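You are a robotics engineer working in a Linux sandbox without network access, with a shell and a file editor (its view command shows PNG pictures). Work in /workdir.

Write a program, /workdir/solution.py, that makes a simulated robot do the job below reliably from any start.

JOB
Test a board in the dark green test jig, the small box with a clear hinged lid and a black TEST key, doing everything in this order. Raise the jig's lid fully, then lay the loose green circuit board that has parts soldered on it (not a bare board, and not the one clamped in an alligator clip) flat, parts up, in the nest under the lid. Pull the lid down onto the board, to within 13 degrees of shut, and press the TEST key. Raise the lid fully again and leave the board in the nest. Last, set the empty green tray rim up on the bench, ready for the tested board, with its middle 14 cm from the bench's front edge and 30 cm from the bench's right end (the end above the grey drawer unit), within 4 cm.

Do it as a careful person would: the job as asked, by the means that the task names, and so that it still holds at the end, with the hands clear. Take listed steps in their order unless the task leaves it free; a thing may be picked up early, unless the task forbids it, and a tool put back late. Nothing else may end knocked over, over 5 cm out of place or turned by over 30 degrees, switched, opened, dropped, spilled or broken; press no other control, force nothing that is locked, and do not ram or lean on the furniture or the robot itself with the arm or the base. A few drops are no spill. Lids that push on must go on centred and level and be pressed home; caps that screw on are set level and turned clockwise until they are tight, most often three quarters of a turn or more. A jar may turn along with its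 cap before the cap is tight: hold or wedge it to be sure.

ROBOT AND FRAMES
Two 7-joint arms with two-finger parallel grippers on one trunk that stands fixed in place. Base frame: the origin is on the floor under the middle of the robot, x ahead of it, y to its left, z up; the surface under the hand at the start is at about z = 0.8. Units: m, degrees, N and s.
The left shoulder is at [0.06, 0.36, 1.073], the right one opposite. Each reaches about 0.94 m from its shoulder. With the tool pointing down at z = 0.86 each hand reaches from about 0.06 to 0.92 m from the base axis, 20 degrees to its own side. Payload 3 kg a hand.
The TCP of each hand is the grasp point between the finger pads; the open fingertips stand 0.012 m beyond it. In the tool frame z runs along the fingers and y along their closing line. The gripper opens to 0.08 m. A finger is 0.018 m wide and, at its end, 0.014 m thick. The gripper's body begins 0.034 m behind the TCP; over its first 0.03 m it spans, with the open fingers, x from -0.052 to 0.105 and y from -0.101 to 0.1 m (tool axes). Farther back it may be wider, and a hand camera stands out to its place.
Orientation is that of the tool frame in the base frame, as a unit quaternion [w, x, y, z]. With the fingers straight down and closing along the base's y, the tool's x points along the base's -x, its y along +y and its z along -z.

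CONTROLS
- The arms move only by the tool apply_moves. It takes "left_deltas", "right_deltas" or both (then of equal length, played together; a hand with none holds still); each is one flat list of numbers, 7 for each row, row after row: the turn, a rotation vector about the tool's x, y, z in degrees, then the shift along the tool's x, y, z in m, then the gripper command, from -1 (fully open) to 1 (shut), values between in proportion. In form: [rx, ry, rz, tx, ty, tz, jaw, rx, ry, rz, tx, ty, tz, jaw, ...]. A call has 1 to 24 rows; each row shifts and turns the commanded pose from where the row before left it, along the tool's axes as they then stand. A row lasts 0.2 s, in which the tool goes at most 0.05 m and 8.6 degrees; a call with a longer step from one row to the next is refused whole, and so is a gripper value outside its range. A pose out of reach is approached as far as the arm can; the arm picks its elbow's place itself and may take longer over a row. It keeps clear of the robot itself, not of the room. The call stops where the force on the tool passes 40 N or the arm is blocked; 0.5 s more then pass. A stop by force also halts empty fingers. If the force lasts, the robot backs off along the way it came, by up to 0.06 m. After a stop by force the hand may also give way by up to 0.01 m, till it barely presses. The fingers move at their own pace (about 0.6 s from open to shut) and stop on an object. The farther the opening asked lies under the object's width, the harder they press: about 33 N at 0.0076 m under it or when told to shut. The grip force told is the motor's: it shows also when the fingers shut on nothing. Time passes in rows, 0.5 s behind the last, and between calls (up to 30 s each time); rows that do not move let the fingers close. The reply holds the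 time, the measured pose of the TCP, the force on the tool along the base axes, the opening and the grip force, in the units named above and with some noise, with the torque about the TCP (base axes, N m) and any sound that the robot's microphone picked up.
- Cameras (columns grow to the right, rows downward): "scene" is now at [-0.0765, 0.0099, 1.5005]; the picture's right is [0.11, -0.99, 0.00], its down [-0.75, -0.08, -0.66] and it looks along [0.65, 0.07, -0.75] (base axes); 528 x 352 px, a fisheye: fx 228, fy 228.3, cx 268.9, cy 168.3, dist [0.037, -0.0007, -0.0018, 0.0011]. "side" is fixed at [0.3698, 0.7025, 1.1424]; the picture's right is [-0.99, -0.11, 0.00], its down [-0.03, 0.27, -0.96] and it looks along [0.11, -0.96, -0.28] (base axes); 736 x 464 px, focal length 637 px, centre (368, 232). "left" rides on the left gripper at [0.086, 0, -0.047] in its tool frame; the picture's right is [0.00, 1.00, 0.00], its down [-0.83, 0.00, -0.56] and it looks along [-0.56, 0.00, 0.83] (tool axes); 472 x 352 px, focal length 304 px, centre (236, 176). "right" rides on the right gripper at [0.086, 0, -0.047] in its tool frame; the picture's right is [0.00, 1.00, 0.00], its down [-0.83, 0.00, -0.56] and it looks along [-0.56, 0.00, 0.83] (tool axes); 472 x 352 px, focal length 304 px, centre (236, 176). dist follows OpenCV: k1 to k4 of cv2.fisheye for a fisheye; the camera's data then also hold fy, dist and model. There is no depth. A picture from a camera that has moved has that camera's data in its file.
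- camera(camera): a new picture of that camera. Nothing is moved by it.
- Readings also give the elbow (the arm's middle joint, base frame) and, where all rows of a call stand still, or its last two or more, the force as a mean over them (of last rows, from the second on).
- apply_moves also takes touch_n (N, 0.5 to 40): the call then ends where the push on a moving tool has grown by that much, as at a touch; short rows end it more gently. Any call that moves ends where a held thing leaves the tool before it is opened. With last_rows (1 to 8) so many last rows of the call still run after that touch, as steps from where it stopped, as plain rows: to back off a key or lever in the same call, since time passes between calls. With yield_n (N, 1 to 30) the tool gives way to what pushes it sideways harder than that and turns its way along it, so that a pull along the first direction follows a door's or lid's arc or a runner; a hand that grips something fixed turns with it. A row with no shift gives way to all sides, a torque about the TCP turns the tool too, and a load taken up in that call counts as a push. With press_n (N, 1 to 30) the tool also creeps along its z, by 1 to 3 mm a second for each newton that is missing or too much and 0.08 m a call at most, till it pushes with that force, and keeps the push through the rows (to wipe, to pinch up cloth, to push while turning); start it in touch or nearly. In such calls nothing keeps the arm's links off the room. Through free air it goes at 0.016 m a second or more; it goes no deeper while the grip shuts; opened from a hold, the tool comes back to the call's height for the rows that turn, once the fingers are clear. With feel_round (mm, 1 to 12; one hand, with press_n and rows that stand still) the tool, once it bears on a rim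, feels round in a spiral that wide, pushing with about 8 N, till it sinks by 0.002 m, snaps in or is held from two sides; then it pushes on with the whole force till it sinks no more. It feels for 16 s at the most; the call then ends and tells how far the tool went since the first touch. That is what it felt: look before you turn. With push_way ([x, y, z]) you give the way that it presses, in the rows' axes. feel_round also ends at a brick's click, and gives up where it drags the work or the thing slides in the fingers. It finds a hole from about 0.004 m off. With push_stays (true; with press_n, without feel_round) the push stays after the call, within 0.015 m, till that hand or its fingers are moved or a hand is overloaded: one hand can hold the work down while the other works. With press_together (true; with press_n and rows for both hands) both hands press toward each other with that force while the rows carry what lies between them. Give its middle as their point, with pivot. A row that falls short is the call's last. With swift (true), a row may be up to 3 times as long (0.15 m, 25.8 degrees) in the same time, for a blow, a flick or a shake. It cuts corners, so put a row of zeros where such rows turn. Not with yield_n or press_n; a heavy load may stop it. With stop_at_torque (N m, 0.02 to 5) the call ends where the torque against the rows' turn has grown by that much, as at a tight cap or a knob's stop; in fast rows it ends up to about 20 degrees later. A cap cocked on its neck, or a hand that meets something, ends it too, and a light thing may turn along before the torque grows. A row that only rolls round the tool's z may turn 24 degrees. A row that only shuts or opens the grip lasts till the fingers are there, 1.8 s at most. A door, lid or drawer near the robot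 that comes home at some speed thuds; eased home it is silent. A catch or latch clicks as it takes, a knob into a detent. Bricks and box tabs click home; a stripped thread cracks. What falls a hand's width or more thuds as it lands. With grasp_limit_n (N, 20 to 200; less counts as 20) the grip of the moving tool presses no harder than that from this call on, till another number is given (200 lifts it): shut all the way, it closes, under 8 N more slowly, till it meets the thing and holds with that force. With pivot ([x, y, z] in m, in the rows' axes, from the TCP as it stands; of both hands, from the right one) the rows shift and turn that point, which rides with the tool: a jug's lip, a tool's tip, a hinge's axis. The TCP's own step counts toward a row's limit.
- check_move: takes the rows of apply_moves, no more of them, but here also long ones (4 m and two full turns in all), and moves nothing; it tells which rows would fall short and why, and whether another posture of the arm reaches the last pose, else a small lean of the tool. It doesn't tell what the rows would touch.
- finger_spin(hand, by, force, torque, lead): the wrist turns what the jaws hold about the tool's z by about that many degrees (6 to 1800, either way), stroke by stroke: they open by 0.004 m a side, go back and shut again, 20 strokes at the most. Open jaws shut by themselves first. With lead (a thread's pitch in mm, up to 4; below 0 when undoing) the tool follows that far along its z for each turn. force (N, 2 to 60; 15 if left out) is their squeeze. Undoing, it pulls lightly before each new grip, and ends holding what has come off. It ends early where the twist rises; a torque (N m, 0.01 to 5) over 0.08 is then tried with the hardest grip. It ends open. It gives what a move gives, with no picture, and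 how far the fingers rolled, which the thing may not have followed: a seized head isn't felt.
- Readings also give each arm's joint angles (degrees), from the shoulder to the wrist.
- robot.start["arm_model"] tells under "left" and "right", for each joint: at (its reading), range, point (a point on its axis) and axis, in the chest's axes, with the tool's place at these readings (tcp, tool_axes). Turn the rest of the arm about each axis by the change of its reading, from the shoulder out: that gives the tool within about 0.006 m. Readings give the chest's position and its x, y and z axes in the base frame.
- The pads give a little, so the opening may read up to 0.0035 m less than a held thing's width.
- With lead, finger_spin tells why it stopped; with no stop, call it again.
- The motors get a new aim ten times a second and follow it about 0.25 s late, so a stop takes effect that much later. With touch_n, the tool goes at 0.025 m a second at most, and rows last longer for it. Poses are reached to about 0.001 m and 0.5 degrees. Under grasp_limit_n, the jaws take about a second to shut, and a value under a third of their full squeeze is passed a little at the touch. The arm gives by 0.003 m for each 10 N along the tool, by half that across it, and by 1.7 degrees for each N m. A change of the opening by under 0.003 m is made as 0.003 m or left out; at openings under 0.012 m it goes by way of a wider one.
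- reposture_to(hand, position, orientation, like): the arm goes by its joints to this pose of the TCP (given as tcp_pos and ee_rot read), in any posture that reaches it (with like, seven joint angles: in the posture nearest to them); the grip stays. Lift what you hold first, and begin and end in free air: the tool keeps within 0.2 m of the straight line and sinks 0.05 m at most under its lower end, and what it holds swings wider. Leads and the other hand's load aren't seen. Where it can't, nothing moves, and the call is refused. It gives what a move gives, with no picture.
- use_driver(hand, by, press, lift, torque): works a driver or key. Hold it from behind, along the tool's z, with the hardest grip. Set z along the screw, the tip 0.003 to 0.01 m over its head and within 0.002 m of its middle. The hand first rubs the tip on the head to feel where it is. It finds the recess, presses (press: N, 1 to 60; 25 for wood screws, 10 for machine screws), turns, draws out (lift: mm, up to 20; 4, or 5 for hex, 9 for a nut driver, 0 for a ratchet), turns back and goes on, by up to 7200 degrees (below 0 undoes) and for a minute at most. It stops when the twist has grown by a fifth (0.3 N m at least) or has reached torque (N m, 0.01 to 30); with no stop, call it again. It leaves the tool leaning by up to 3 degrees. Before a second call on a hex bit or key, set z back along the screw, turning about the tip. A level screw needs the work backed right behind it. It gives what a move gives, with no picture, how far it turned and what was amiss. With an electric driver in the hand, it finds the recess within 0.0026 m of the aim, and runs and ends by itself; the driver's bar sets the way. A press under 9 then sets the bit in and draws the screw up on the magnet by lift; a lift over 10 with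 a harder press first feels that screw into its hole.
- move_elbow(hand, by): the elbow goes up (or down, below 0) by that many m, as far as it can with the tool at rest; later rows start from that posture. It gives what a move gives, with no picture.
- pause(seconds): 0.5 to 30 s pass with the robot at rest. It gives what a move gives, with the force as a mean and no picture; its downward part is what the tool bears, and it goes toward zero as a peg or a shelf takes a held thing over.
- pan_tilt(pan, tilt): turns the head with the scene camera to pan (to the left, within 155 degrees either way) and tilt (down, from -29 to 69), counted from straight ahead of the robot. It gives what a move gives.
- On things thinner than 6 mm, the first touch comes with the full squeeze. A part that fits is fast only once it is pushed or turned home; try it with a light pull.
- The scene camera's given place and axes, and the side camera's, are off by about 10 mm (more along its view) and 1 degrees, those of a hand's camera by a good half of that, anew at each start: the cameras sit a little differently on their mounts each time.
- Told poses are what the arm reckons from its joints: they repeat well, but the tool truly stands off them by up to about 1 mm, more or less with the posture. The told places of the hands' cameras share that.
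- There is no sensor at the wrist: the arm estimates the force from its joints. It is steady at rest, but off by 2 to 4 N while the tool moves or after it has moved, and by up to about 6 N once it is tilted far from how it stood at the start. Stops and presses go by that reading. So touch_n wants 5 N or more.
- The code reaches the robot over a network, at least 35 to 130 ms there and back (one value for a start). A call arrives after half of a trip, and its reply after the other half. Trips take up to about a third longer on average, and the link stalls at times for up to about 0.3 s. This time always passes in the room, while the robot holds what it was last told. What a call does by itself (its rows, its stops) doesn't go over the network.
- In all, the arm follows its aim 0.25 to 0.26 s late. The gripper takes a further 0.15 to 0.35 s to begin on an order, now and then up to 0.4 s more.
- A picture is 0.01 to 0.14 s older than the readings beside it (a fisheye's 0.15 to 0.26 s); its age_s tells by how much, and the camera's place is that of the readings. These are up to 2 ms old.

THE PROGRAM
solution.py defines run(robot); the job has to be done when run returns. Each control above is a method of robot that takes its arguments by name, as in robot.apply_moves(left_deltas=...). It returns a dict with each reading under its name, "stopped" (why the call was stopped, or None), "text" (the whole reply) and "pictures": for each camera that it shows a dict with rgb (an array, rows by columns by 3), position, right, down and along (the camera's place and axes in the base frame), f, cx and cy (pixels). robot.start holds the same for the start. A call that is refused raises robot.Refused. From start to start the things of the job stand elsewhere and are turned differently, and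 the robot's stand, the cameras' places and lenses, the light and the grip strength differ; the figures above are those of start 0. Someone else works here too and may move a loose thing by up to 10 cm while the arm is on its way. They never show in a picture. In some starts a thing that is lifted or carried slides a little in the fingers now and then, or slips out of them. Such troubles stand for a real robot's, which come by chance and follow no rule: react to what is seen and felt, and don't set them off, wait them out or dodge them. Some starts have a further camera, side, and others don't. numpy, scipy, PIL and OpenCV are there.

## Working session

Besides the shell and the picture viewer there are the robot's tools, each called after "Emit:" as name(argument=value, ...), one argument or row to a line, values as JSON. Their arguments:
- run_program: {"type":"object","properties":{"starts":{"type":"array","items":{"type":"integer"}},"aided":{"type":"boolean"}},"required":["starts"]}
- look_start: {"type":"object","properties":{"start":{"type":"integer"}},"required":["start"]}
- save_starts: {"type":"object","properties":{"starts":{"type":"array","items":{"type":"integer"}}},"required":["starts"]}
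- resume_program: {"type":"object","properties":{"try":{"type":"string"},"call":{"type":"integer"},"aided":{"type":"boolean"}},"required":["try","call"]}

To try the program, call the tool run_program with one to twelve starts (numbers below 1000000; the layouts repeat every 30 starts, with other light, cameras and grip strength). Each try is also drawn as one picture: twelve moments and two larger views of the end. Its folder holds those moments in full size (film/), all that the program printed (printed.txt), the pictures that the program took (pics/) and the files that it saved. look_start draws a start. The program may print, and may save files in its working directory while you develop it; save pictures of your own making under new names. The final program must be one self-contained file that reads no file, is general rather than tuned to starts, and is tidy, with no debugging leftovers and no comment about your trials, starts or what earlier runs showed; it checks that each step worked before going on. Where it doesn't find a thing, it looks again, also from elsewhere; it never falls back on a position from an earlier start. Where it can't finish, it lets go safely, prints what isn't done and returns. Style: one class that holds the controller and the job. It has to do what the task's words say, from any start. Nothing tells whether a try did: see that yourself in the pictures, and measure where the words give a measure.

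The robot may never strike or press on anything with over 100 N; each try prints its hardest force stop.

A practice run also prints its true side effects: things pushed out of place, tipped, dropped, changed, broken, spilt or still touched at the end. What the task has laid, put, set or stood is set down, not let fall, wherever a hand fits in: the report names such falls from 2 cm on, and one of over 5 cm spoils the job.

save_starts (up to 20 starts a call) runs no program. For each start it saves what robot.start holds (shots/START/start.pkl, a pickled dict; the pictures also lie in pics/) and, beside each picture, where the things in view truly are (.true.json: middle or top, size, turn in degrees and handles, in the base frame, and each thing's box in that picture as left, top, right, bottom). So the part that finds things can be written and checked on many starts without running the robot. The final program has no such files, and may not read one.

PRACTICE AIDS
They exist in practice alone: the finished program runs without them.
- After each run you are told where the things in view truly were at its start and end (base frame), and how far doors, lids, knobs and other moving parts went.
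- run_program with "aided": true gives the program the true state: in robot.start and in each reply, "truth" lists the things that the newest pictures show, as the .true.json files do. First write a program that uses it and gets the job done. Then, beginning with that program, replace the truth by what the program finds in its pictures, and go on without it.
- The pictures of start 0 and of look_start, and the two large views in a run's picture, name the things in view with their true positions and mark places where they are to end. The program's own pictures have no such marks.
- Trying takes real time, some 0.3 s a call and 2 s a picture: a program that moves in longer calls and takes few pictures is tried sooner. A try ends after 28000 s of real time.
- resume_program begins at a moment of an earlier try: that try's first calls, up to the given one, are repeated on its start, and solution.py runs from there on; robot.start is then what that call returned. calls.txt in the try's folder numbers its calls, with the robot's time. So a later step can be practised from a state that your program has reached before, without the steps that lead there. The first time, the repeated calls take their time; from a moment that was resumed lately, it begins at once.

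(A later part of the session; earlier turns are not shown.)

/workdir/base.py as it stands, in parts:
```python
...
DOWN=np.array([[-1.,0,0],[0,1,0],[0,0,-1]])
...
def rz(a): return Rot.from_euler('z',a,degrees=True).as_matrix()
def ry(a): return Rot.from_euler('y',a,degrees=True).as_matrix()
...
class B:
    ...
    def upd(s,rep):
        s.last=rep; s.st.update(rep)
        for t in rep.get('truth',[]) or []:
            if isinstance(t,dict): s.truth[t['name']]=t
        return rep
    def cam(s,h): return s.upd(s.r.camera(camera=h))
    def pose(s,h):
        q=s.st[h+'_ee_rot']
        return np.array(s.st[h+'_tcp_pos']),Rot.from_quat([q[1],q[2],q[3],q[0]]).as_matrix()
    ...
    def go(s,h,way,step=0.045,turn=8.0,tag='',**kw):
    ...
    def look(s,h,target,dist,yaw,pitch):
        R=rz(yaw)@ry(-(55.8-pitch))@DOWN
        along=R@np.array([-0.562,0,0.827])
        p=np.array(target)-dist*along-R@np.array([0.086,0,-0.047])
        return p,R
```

View /workdir/v/a.png

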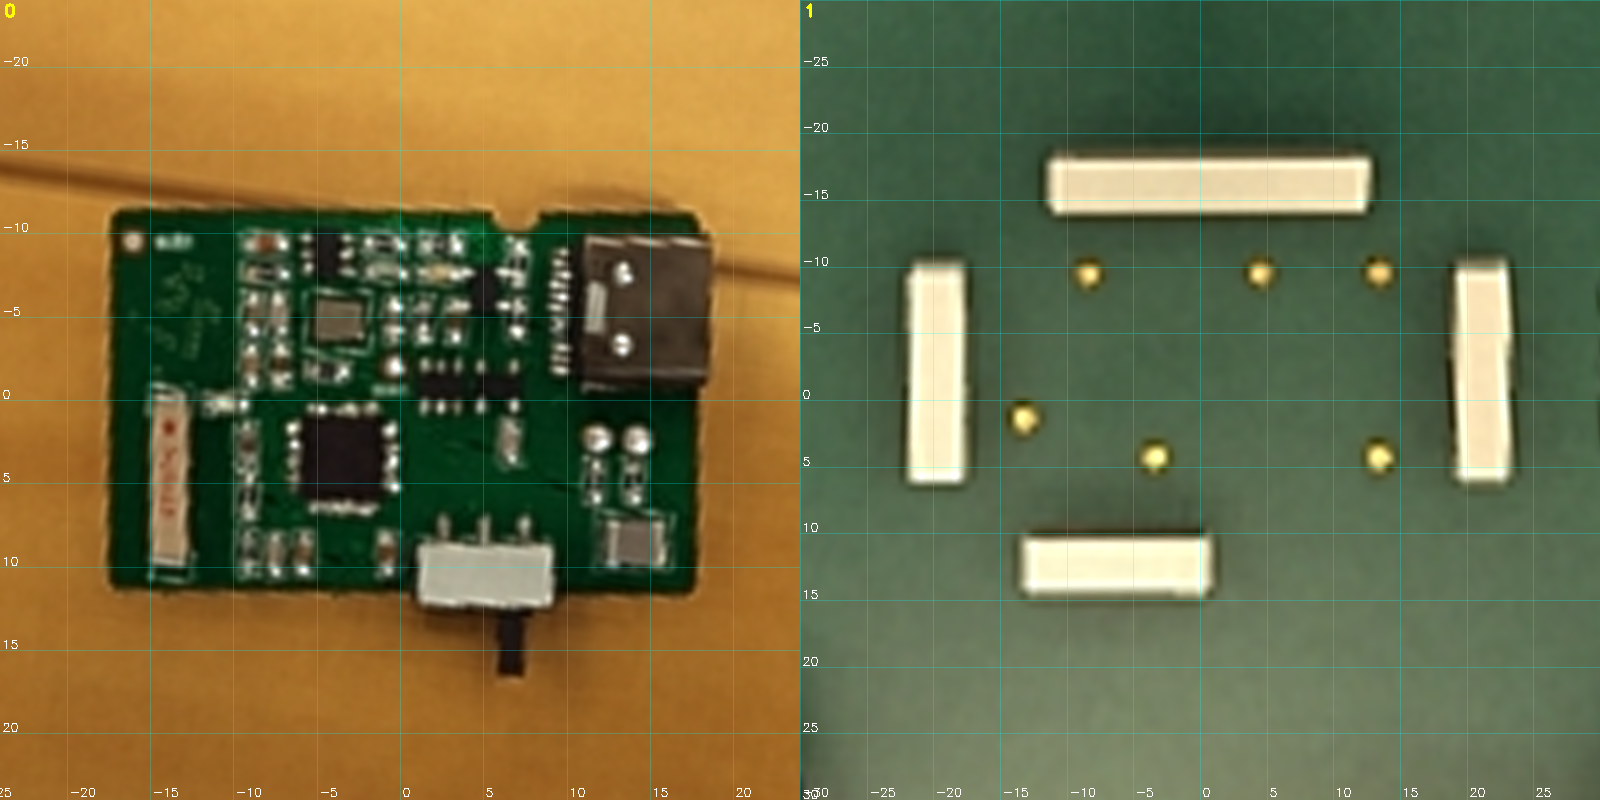

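View /workdir/v/b.png

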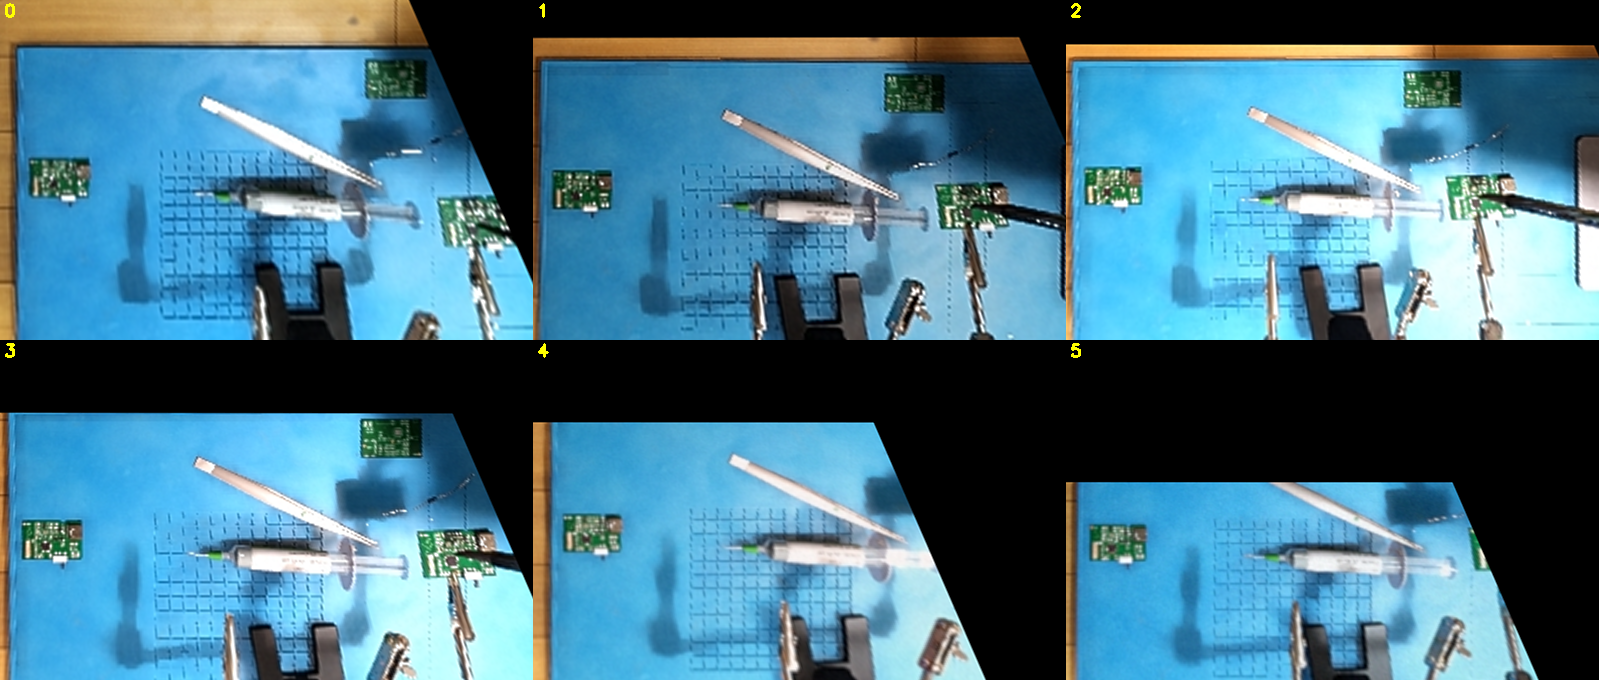

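```bash
cd /workdir; cat base.py > solution.py; cat >> solution.py <<'EOF'
def run(robot):
    b=B(robot)
    T=lambda n:b.truth[n]
    def rep(h,*names):
        b.cam(h)
        for n in names:
            t=T(n); print('   >',n,{k:v for k,v in t.items() if k in('centre','top','now','yaw','tilt','foot_top_z')})
    LID,BRD,NEST,TRAY='test jig lid','finished circuit board','test jig nest','green pass tray'
    RL=ry(-22)@DOWN
    grip=np.array([-0.004,0,0.008])
    def at(a): return np.array(T(LID)['pivot'])+ry(a)@np.array([-0.0765-0.001*a/100,0,0.003])-RL@grip
    def swing(a0,a1):
        up=np.array([-0.01,0,0.03])
        b.go('right',[(at(a0)+up,RL,0.04)]); rep('right',LID)
        b.go('right',[(at(a0),RL)],step=0.01)
        b.grip('right',0.021)
        b.go('right',[(at(a),RL) for a in np.linspace(a0,a1,21)[1:]],tag='arc')
        b.grip('right',0.04)
        b.go('right',[(at(a1)+up,RL)],step=0.02)
        rep('right',LID,BRD)
    def board():
        t=T(BRD); c=np.array(t['centre']); c[2]=t['foot_top_z'][0]
        return c,t['yaw']+90
    swing(0,100)
    b.go('right',[((0.5,-0.3,1.0),DOWN)])
    h='left'
    c,yb=board()
    b.go(h,[b.look(h,c,0.2,0,60)]); rep(h,BRD)
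    for i in range(3):
        c,yb=board()
        R=rz(90+yb)@ry(20)@DOWN
        p=c+rz(yb)@np.array([0,-0.004,0])-R@np.array([-0.009,0,0.012])
        b.go(h,[(p+0.12*Z,R,0.036),(p+0.02*Z,R)]); rep(h,BRD)
        if np.linalg.norm(board()[0]-c)<0.002: break
        b.go(h,[(p+0.12*Z,R)])
    b.go(h,[(p+0.004*Z,R)])
    b.go(h,[(p-0.004*Z,R)],step=0.002,touch_n=5,tag='touch')
    b.go(h,[(b.cmd[h][0]-0.001*Z,R),(b.cmd[h][0]-0.001*Z,R,0.018)],tag='grip')
    p=b.cmd[h][0]
    b.go(h,[(p+0.014*Z,R)],step=0.005); rep(h,BRD)
    N=np.array(T(NEST)['top'])
    R2=rz(-yb)@R
    q=np.array([N[0]-0.18,N[1]+0.28,p[2]-0.003])
    b.go(h,[([q[0],p[1],p[2]+0.014],R),(q+0.017*Z,R2),(q+0.005*Z,R2)],step=0.025); rep(h,BRD)
    b.go(h,[(q-0.008*Z,R2)],step=0.002,touch_n=5,tag='touch')
    b.grip(h,0.036)
    b.go(h,[(q+0.05*Z,R2)]); rep(h,BRD)
    b.go(h,[((0.45,0.35,1.1),DOWN)])
    h='right'
    c,yb=board()
    b.go(h,[b.look(h,c,0.13,0,65)]); rep(h,BRD)
    c,yb=board()
    R=rz(yb)@ry(-13)@DOWN
    p=c+rz(yb)@np.array([-0.010,0.0143,0.002])-R@np.array([0.009,0,0.012])
    b.go(h,[(p+0.02*Z,R,0.015),(p+0.004*Z,R)]); rep(h,BRD)
    b.go(h,[(p-0.004*Z,R)],step=0.002,touch_n=5,tag='touch')
    b.grip(h,0.0,grasp_limit_n=20); rep(h,BRD)
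    p=b.cmd[h][0]
    b.go(h,[(p+0.047*Z,R)],step=0.02); rep(h,BRD)
    c,yb2=board()
    p=b.pose(h)[0]
    R2=rz(-yb2)@R
    q=N+rz(-yb2)@(p-c)
    b.go(h,[([p[0],q[1],p[2]],R2),(q+0.005*Z,R2)],step=0.03); rep(h,BRD,NEST)
    N=np.array(T(NEST)['top']); d=N-board()[0]; d[2]=0; q=q+d
    b.go(h,[(q+0.003*Z,R2)])
    b.go(h,[(q-0.006*Z,R2)],step=0.002,touch_n=5,tag='touch'); rep(h,BRD,NEST)
    b.grip(h,0.015,grasp_limit_n=200)
    b.go(h,[(q+[-0.005,0,0.04],R2,0.015)],step=0.02)
    b.go(h,[b.look(h,N,0.15,0,68)+(0.06,)]); rep(h,BRD,NEST)
    b.go(h,[(b.cmd[h][0]+0.03*Z,RL)])
    swing(99,3)
    K=np.array(T('test key')['handles'][0])
    R=ry(-12)@DOWN
    p=K-R@np.array([-0.009,0,0.012])
    b.go(h,[(p+[-0.02,0,0.05],R,0.0),(p+[-0.008,0,0],R)])
    b.go(h,[(p+[0.004,0,0],R)],step=0.002,touch_n=6,tag='press'); rep(h,'test key',NEST)
    b.go(h,[(p+[-0.02,0,0],R),(p+[-0.02,0,0.05],R)])
    b.upd(robot.pause(seconds=3)); rep(h,'test key',NEST)
    swing(T(LID)['now'],100)
    b.go(h,[(b.cmd[h][0]+[-0.1,0,0.02],DOWN)])
    b.go(h,[b.look(h,T(TRAY)['centre'],0.25,0,70)]); rep(h,TRAY)
    W=T('workbench'); G=np.array([W['centre'][0]-0.45+0.14,W['centre'][1]-0.85+0.3,0.807])
    for i in range(3):
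        c=np.array(T(TRAY)['centre']); y=(T(TRAY)['yaw']+90)%180-90
        R=rz(y)@DOWN; off=rz(y)@np.array([0,-0.034,0.008])
        b.go(h,[(c+off+0.04*Z,R,0.025)]); rep(h,TRAY)
        if np.linalg.norm(np.array(T(TRAY)['centre'])-c)<0.002: break
    b.go(h,[(c+off+0.012*Z,R)])
    b.go(h,[(c+off,R)],step=0.004,touch_n=5)
    b.grip(h,0.0,grasp_limit_n=20)
    b.go(h,[(c+off+0.012*Z,R),(G+off+0.012*Z,R),(G+off+0.003*Z,R)],step=0.025); rep(h,TRAY)
    b.go(h,[(G+off-0.004*Z,R)],step=0.002,touch_n=5)
    b.grip(h,0.025)
    b.go(h,[(G+off+0.1*Z,R)]); rep(h,TRAY)
EOF
```

```text
(no output)
```

Emit:
run_program(
  starts=[2],
  aided=true,
)

```text
start 2: the program ran to its end; ended at 105 s after 80 calls; force stops 0; side effects: none; picture: runs/009_start2/film.png
truly, at the start (base frame, m): test jig lid middle [0.645, -0.06, 0.851], turned to -0.0 degrees (shut 0.0, open 100.0); finished circuit board middle [0.64, 0.25, 0.805], turned -90.0 degrees; test jig nest top [0.646, -0.06, 0.841], turned -90.0 degrees; test key middle [0.58, -0.095, 0.822], slid to -0.0 (shut 0.0, open 0.002); green pass tray middle [0.47, 0.017, 0.807], turned 178.0 degrees; workbench middle [0.75, 0.45, 0.4], turned -90.0 degrees; reflow hot plate middle [0.66, 0.13, 0.836], turned -90.0 degrees; hot plate switch middle [0.592, 0.092, 0.83], turned to -12.0 degrees (shut -12.0, open 12.0); alligator clip lever middle [0.676, 0.338, 0.863], turned to -0.1 degrees (shut 0.0, open 22.0); alligator clip middle [0.684, 0.338, 0.86], turned to 0.0 degrees (shut 0.0, open 90.0); antistatic brush middle [0.568, 0.135, 0.808], turned -90.0 degrees; helping hands bar middle [0.706, 0.398, 0.867], turned to 0.0 degrees (shut 0.0, open 35.0); cleaner lid middle [0.894,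 0.1, 0.899], turned to -0.0 degrees (shut 0.0, open 105.0); cleaner start key middle [0.825, 0.055, 0.822], slid to -0.0 (shut 0.0, open 0.002); cleaner tank middle [0.89, 0.1, 0.87], turned -90.0 degrees; solder paste syringe middle [0.65, 0.372, 0.815], turned -90.0 degrees
truly, at the end (base frame, m): test jig lid middle [0.692, -0.058, 0.888], turned to 97.4 degrees (shut 0.0, open 100.0); finished circuit board middle [0.652, -0.057, 0.843], turned -90.0 degrees; test jig nest top [0.651, -0.058, 0.841], turned -90.0 degrees; test key middle [0.585, -0.093, 0.822], slid to -0.0 (shut 0.0, open 0.002); green pass tray middle [0.44, -0.101, 0.807], turned 179.0 degrees; workbench middle [0.75, 0.45, 0.4], turned -90.0 degrees; board test jig middle [0.64, -0.058, 0.827], turned -90.0 degrees; board test jig cord middle [0.637, -0.213, 0.819]; soldering iron middle [0.627, 0.508, 0.939], turned 4.0 degrees; hot plate switch middle [0.592, 0.092, 0.83], turned to -12.0 degrees (shut -12.0, open 12.0); board test jig plug middle [0.635, -0.338, 0.838], turned 180.0 degrees; antistatic brush middle [0.568, 0.135, 0.808], turned -90.0 degrees; prototype circuit board middle [0.633, 0.454, 0.851], turned -88.0 degrees; alligator clip lever middle [0.676, 0.338, 0.863], turned to -0.1 degrees (shut 0.0, open 22.0); reflow hot plate cord middle [0.75, -0.097, 0.81]; alligator clip lever middle [0.657, 0.451, 0.858], turned to -0.2 degrees (shut -3.0, open 22.0)
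truly, parts that move: test jig lid turns from 0 (shut) to 100 (open) degrees: -0 at the start, -0 to 99.6 on the way, 97.4 at the end; test key slides from 0 (shut) to 2 (open) mm: -0 at the start, -0 to 1 on the way, -0 at the end; hot plate switch turns from -12 (shut) to 12 (open) degrees: -12 at the start, -12 to -12 on the way, -12 at the end; alligator clip lever turns from 0 (shut) to 22 (open) degrees: -0.1 at the start, -0.1 to -0.1 on the way, -0.1 at the end; alligator clip turns from 0 (shut) to 90 (open) degrees: 0 at the start, 0 to 0 on the way, 0 at the end; helping hands bar turns from 0 (shut) to 35 (open) degrees: 0 at the start, 0 to 0 on the way, 0 at the end; cleaner lid turns from 0 (shut) to 105 (open) degrees: -0 at the start, -0 to -0 on the way, -0 at the end; cleaner start key slides from 0 (shut) to 2 (open) mm: -0 at the start, -0 to -0 on the way, -0 at the end
 r [ 0.6    -0.059   0.8599] err [ 0.2  0.  -0.4] 0.12 F [1.6, -2.6, -0.8] open 0.024 11.9 q [102  71 -74 118  86  46 -15]  
arc r [ 0.6925 -0.0585  0.9339] err [-0.2  0.5  1.2] 0.26 F [1.1, -1.4, -1.9] open 0.024 14.8 q [ 89  71 -79 102  77  54 -11]  
grip r [ 0.6929 -0.0585  0.9329] err [0.2 0.5 0.2] 0.27 F [-0.1, 1.4, -0.7] open 0.04 0.1 q [ 88  71 -79 102  77  54 -11]  
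 r [ 0.6868 -0.0571  0.9632] err [0.1 0.9 0.5] 0.19 F [3.8, 2.1, -2.4] open 0.04 0.0 q [ 90  70 -82 102  75  57 -10]  
   > test jig lid {'centre': [0.692, -0.058, 0.888], 'now': 97.4}
   > finished circuit board {'centre': [0.652, -0.057, 0.843], 'yaw': -90.0, 'tilt': 0, 'foot_top_z': [0.841, 0.845]}
 r [ 0.5871 -0.0567  0.9825] err [ 0.4  1.3 -0.2] 0.51 F [2.2, 1.4, -1.5] open 0.04 0.1 q [ 97  61 -87 107  63  79  -7]  
 r [0.4558 0.0181 0.9753] err [-0.6  1.1  0.1] 0.38 F [2.6, -0.3, -0.7] open 0.04 0.1 q [111  57 -88 112  60  91   4]  
   > green pass tray {'centre': [0.47, 0.017, 0.807], 'yaw': 178.0, 'tilt': 0, 'foot_top_z': [0.8, 0.814]}
 r [ 0.4689 -0.0167  0.8548] err [ 0.1  0.3 -0.2] 0.37 F [3.2, 0.6, -0.6] open 0.0248 0.1 q [114  67 -79 124  75  69  -3]  
   > green pass tray {'centre': [0.47, 0.017, 0.807], 'yaw': 178.0, 'tilt': 0, 'foot_top_z': [0.8, 0.814]}
 r [ 0.469  -0.016   0.8271] err [0.2 1.  0.1] 0.35 F [1.4, -0.5, -0.9] open 0.0248 0.1 q [113  68 -76 124  78  66  -3]  
 r [ 0.4692 -0.0163  0.8159] err [0.4 0.7 0.9] 0.37 F [2.2, 1.6, 1.7] open 0.0246 0.2 q [112  69 -74 124  80  66  -4]  
grip r [ 0.4692 -0.016   0.8158] err [0.4 1.  0.8] 0.2 F [3.2, 0.2, 2.2] open 0.0024 19.6 q [112  69 -74 123  80  66  -4]  
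 r [ 0.4387 -0.1337  0.818 ] err [-0.1  0.3 -0. ] 0.5 F [1.6, -0.6, -2.5] open 0.0024 20.2 q [116  65 -77 141  83  63 -18]  
   > green pass tray {'centre': [0.44, -0.1, 0.808], 'yaw': 178.0, 'tilt': 1, 'foot_top_z': [0.801, 0.816]}
STOP stopped in row 4 (right hand): the force on the tool changed by as much as was asked; the commanded pose now lies on the row's line, as far along as the tool got
 r [ 0.4388 -0.1333  0.8161] err [-0.   0.7  5.1] 0.3 F [0.9, 1.3, 0.5] open 0.0024 19.8 q [116  65 -77 141  83  63 -18]  
grip r [ 0.4388 -0.1333  0.8161] err [0. 0. 0.] 0.11 F [1.5, 1.6, 1.4] open 0.0246 0.0 q [116  65 -77 141  83  63 -18]  
 r [ 0.4389 -0.1335  0.915 ] err [0.1 0.5 0. ] 0.31 F [1.7, -0.6, -1.3] open 0.0246 0.1 q [124  62 -93 142  70  70 -14]  
   > green pass tray {'centre': [0.44, -0.101, 0.807], 'yaw': 179.0, 'tilt': 0, 'foot_top_z': [0.8, 0.814]}
```

```bash
cd /workdir; cat > pr.sh <<'EOF'
grep -v "^STOP.*as much" runs/$1*/printed.txt | sed 's/q \[[^]]*\]//; s/finished circuit board/BRD/; s/test jig //' | cut -c1-200
EOF
bash pr.sh 009 | grep -v '^ [lr] '
```

```text
   > lid {'centre': [0.645, -0.06, 0.851], 'now': -0.0}
grip r [ 0.5987 -0.0602  0.86  ] err [-0.1 -0.2  0.1] 0.3 F [1.9, 0.7, -0.1] open 0.024 15.9   
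arc r [ 0.692  -0.0601  0.9334] err [ 0.3 -0.1  0.7] 0.19 F [1.3, -0.1, 3.1] open 0.024 15.8   
grip r [ 0.6919 -0.0601  0.9322] err [ 0.2 -0.1 -0.5] 0.19 F [2.6, 1.4, -0.1] open 0.04 0.0   
   > lid {'centre': [0.689, -0.06, 0.887], 'now': 99.5}
   > BRD {'centre': [0.64, 0.25, 0.805], 'yaw': -90.0, 'tilt': 0, 'foot_top_z': [0.803, 0.807]}
   > BRD {'centre': [0.64, 0.25, 0.805], 'yaw': -90.0, 'tilt': 0, 'foot_top_z': [0.803, 0.807]}
   > BRD {'centre': [0.64, 0.25, 0.805], 'yaw': -90.0, 'tilt': 0, 'foot_top_z': [0.803, 0.807]}
touch l [0.6405 0.2412 0.8176] err [ 0.5 -0.4  4.2] 0.24 F [1.2, -0.4, 3.1] open 0.0356 0.1   
grip l [0.6407 0.2414 0.8177] err [0.2 0.2 1.1] 0.31 F [-0.4, -0.4, 5.2] open 0.0219 19.4   
   > BRD {'centre': [0.641, 0.251, 0.82], 'yaw': -92.0, 'tilt': 3, 'foot_top_z': [0.817, 0.823]}
   > BRD {'centre': [0.467, 0.229, 0.807], 'yaw': -92.0, 'tilt': 3, 'foot_top_z': [0.804, 0.81]}
touch l [0.4672 0.22   0.8147] err [ 0.2 -0.   9.1] 0.31 F [-0.7, 0.6, 4.5] open 0.0219 18.8   
grip l [0.4672 0.2199 0.8147] err [ 0.  -0.1  0. ] 0.0 F [0.5, -0.3, 2.1] open 0.0359 0.1   
   > BRD {'centre': [0.468, 0.229, 0.802], 'yaw': -92.0, 'tilt': 0, 'foot_top_z': [0.8, 0.804]}
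   > BRD {'centre': [0.468, 0.229, 0.802], 'yaw': -92.0, 'tilt': 0, 'foot_top_z': [0.8, 0.804]}
   > BRD {'centre': [0.468, 0.229, 0.802], 'yaw': -92.0, 'tilt': 0, 'foot_top_z': [0.8, 0.804]}
touch r [0.463  0.2441 0.8153] err [-1.6  0.7  3.6] 0.31 F [2.2, 1.2, 0.4] open 0.0149 0.1   
grip r [0.4629 0.244  0.8154] err [-0.1 -0.1  0.1] 0.0 F [2.1, 0.4, -0.5] open 0.0062 34.9   
   > BRD {'centre': [0.468, 0.23, 0.802], 'yaw': -91.0, 'tilt': 1, 'foot_top_z': [0.8, 0.804]}
   > BRD {'centre': [0.467, 0.231, 0.849], 'yaw': -91.0, 'tilt': 1, 'foot_top_z': [0.846, 0.851]}
   > BRD {'centre': [0.648, -0.061, 0.85], 'yaw': -90.0, 'tilt': 1, 'foot_top_z': [0.848, 0.853]}
   > nest {'top': [0.647, -0.06, 0.841], 'yaw': -90.0}
touch r [ 0.6423 -0.0465  0.8564] err [ 0.6 -0.3  5.1] 0.24 F [1.8, 0.5, 0.7] open 0.0062 35.3   
   > BRD {'centre': [0.648, -0.06, 0.843], 'yaw': -90.0, 'tilt': 1, 'foot_top_z': [0.841, 0.846]}
   > nest {'top': [0.647, -0.06, 0.841], 'yaw': -90.0}
grip r [ 0.6422 -0.0464  0.8564] err [-0.1  0.1  0. ] 0.0 F [1.7, 0.6, 0.4] open 0.0151 0.1   
   > BRD {'centre': [0.648, -0.06, 0.843], 'yaw': -90.0, 'tilt': 0, 'foot_top_z': [0.841, 0.845]}
   > nest {'top': [0.647, -0.06, 0.841], 'yaw': -90.0}
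   > lid {'centre': [0.689, -0.06, 0.887], 'now': 99.6}
grip r [ 0.6911 -0.0597  0.933 ] err [-0.3  0.3  0. ] 0.31 F [2.5, -1.5, -0.7] open 0.024 15.4   
arc r [ 0.5978 -0.0601  0.8636] err [-2.2 -0.1 -0.3] 0.22 F [-1.8, -2.2, 0.8] open 0.0238 16.1   
grip r [ 0.5978 -0.06    0.8635] err [-2.2  0.  -0.4] 0.31 F [1.6, 0.2, -0.3] open 0.0397 0.0   
   > lid {'centre': [0.645, -0.06, 0.851], 'now': 0.3}
   > BRD {'centre': [0.648, -0.059, 0.843], 'yaw': -90.0, 'tilt': 0, 'foot_top_z': [0.841, 0.845]}
press r [ 0.5697 -0.0955  0.8316] err [-2.  -0.5 -0.3] 0.17 F [0.1, 1.0, -0.8] open 0.0 30.0   
   > test key {'centre': [0.583, -0.096, 0.822], 'now': 0.001}
   > nest {'top': [0.647, -0.06, 0.841], 'yaw': -89.0}
   > test key {'centre': [0.582, -0.096, 0.822], 'now': -0.0}
   > nest {'top': [0.647, -0.06, 0.841], 'yaw': -89.0}
   > lid {'centre': [0.646, -0.06, 0.851], 'now': 0.3}
grip r [ 0.6    -0.059   0.8599] err [ 0.2  0.  -0.4] 0.12 F [1.6, -2.6, -0.8] open 0.024 11.9   
arc r [ 0.6925 -0.0585  0.9339] err [-0.2  0.5  1.2] 0.26 F [1.1, -1.4, -1.9] open 0.024 14.8   
grip r [ 0.6929 -0.0585  0.9329] err [0.2 0.5 0.2] 0.27 F [-0.1, 1.4, -0.7] open 0.04 0.1   
   > lid {'centre': [0.692, -0.058, 0.888], 'now': 97.4}
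   > BRD {'centre': [0.652, -0.057, 0.843], 'yaw': -90.0, 'tilt': 0, 'foot_top_z': [0.841, 0.845]}
   > green pass tray {'centre': [0.47, 0.017, 0.807], 'yaw': 178.0, 'tilt': 0, 'foot_top_z': [0.8, 0.814]}
   > green pass tray {'centre': [0.47, 0.017, 0.807], 'yaw': 178.0, 'tilt': 0, 'foot_top_z': [0.8, 0.814]}
grip r [ 0.4692 -0.016   0.8158] err [0.4 1.  0.8] 0.2 F [3.2, 0.2, 2.2] open 0.0024 19.6   
   > green pass tray {'centre': [0.44, -0.1, 0.808], 'yaw': 178.0, 'tilt': 1, 'foot_top_z': [0.801, 0.816]}
grip r [ 0.4388 -0.1333  0.8161] err [0. 0. 0.] 0.11 F [1.5, 1.6, 1.4] open 0.0246 0.0   
   > green pass tray {'centre': [0.44, -0.101, 0.807], 'yaw': 179.0, 'tilt': 0, 'foot_top_z': [0.8, 0.814]}
```

```bash
cd /workdir; python3 - <<'EOF'
s=open('solution.py').read()
s=s.replace("def run(robot):\n","_log=open('log.txt','w')\nimport builtins\ndef print(*a): builtins.print(*a,file=_log,flush=True)\ndef run(robot):\n")
s=s.replace("p+[0.004,0,0],R)],step=0.002,touch_n=6","p+[0.006,0,0],R)],step=0.002,touch_n=8")
open('solution.py','w').write(s)
EOF
sed -i 's/printed.txt/log.txt/' pr.sh
```

```text
(no output)
```

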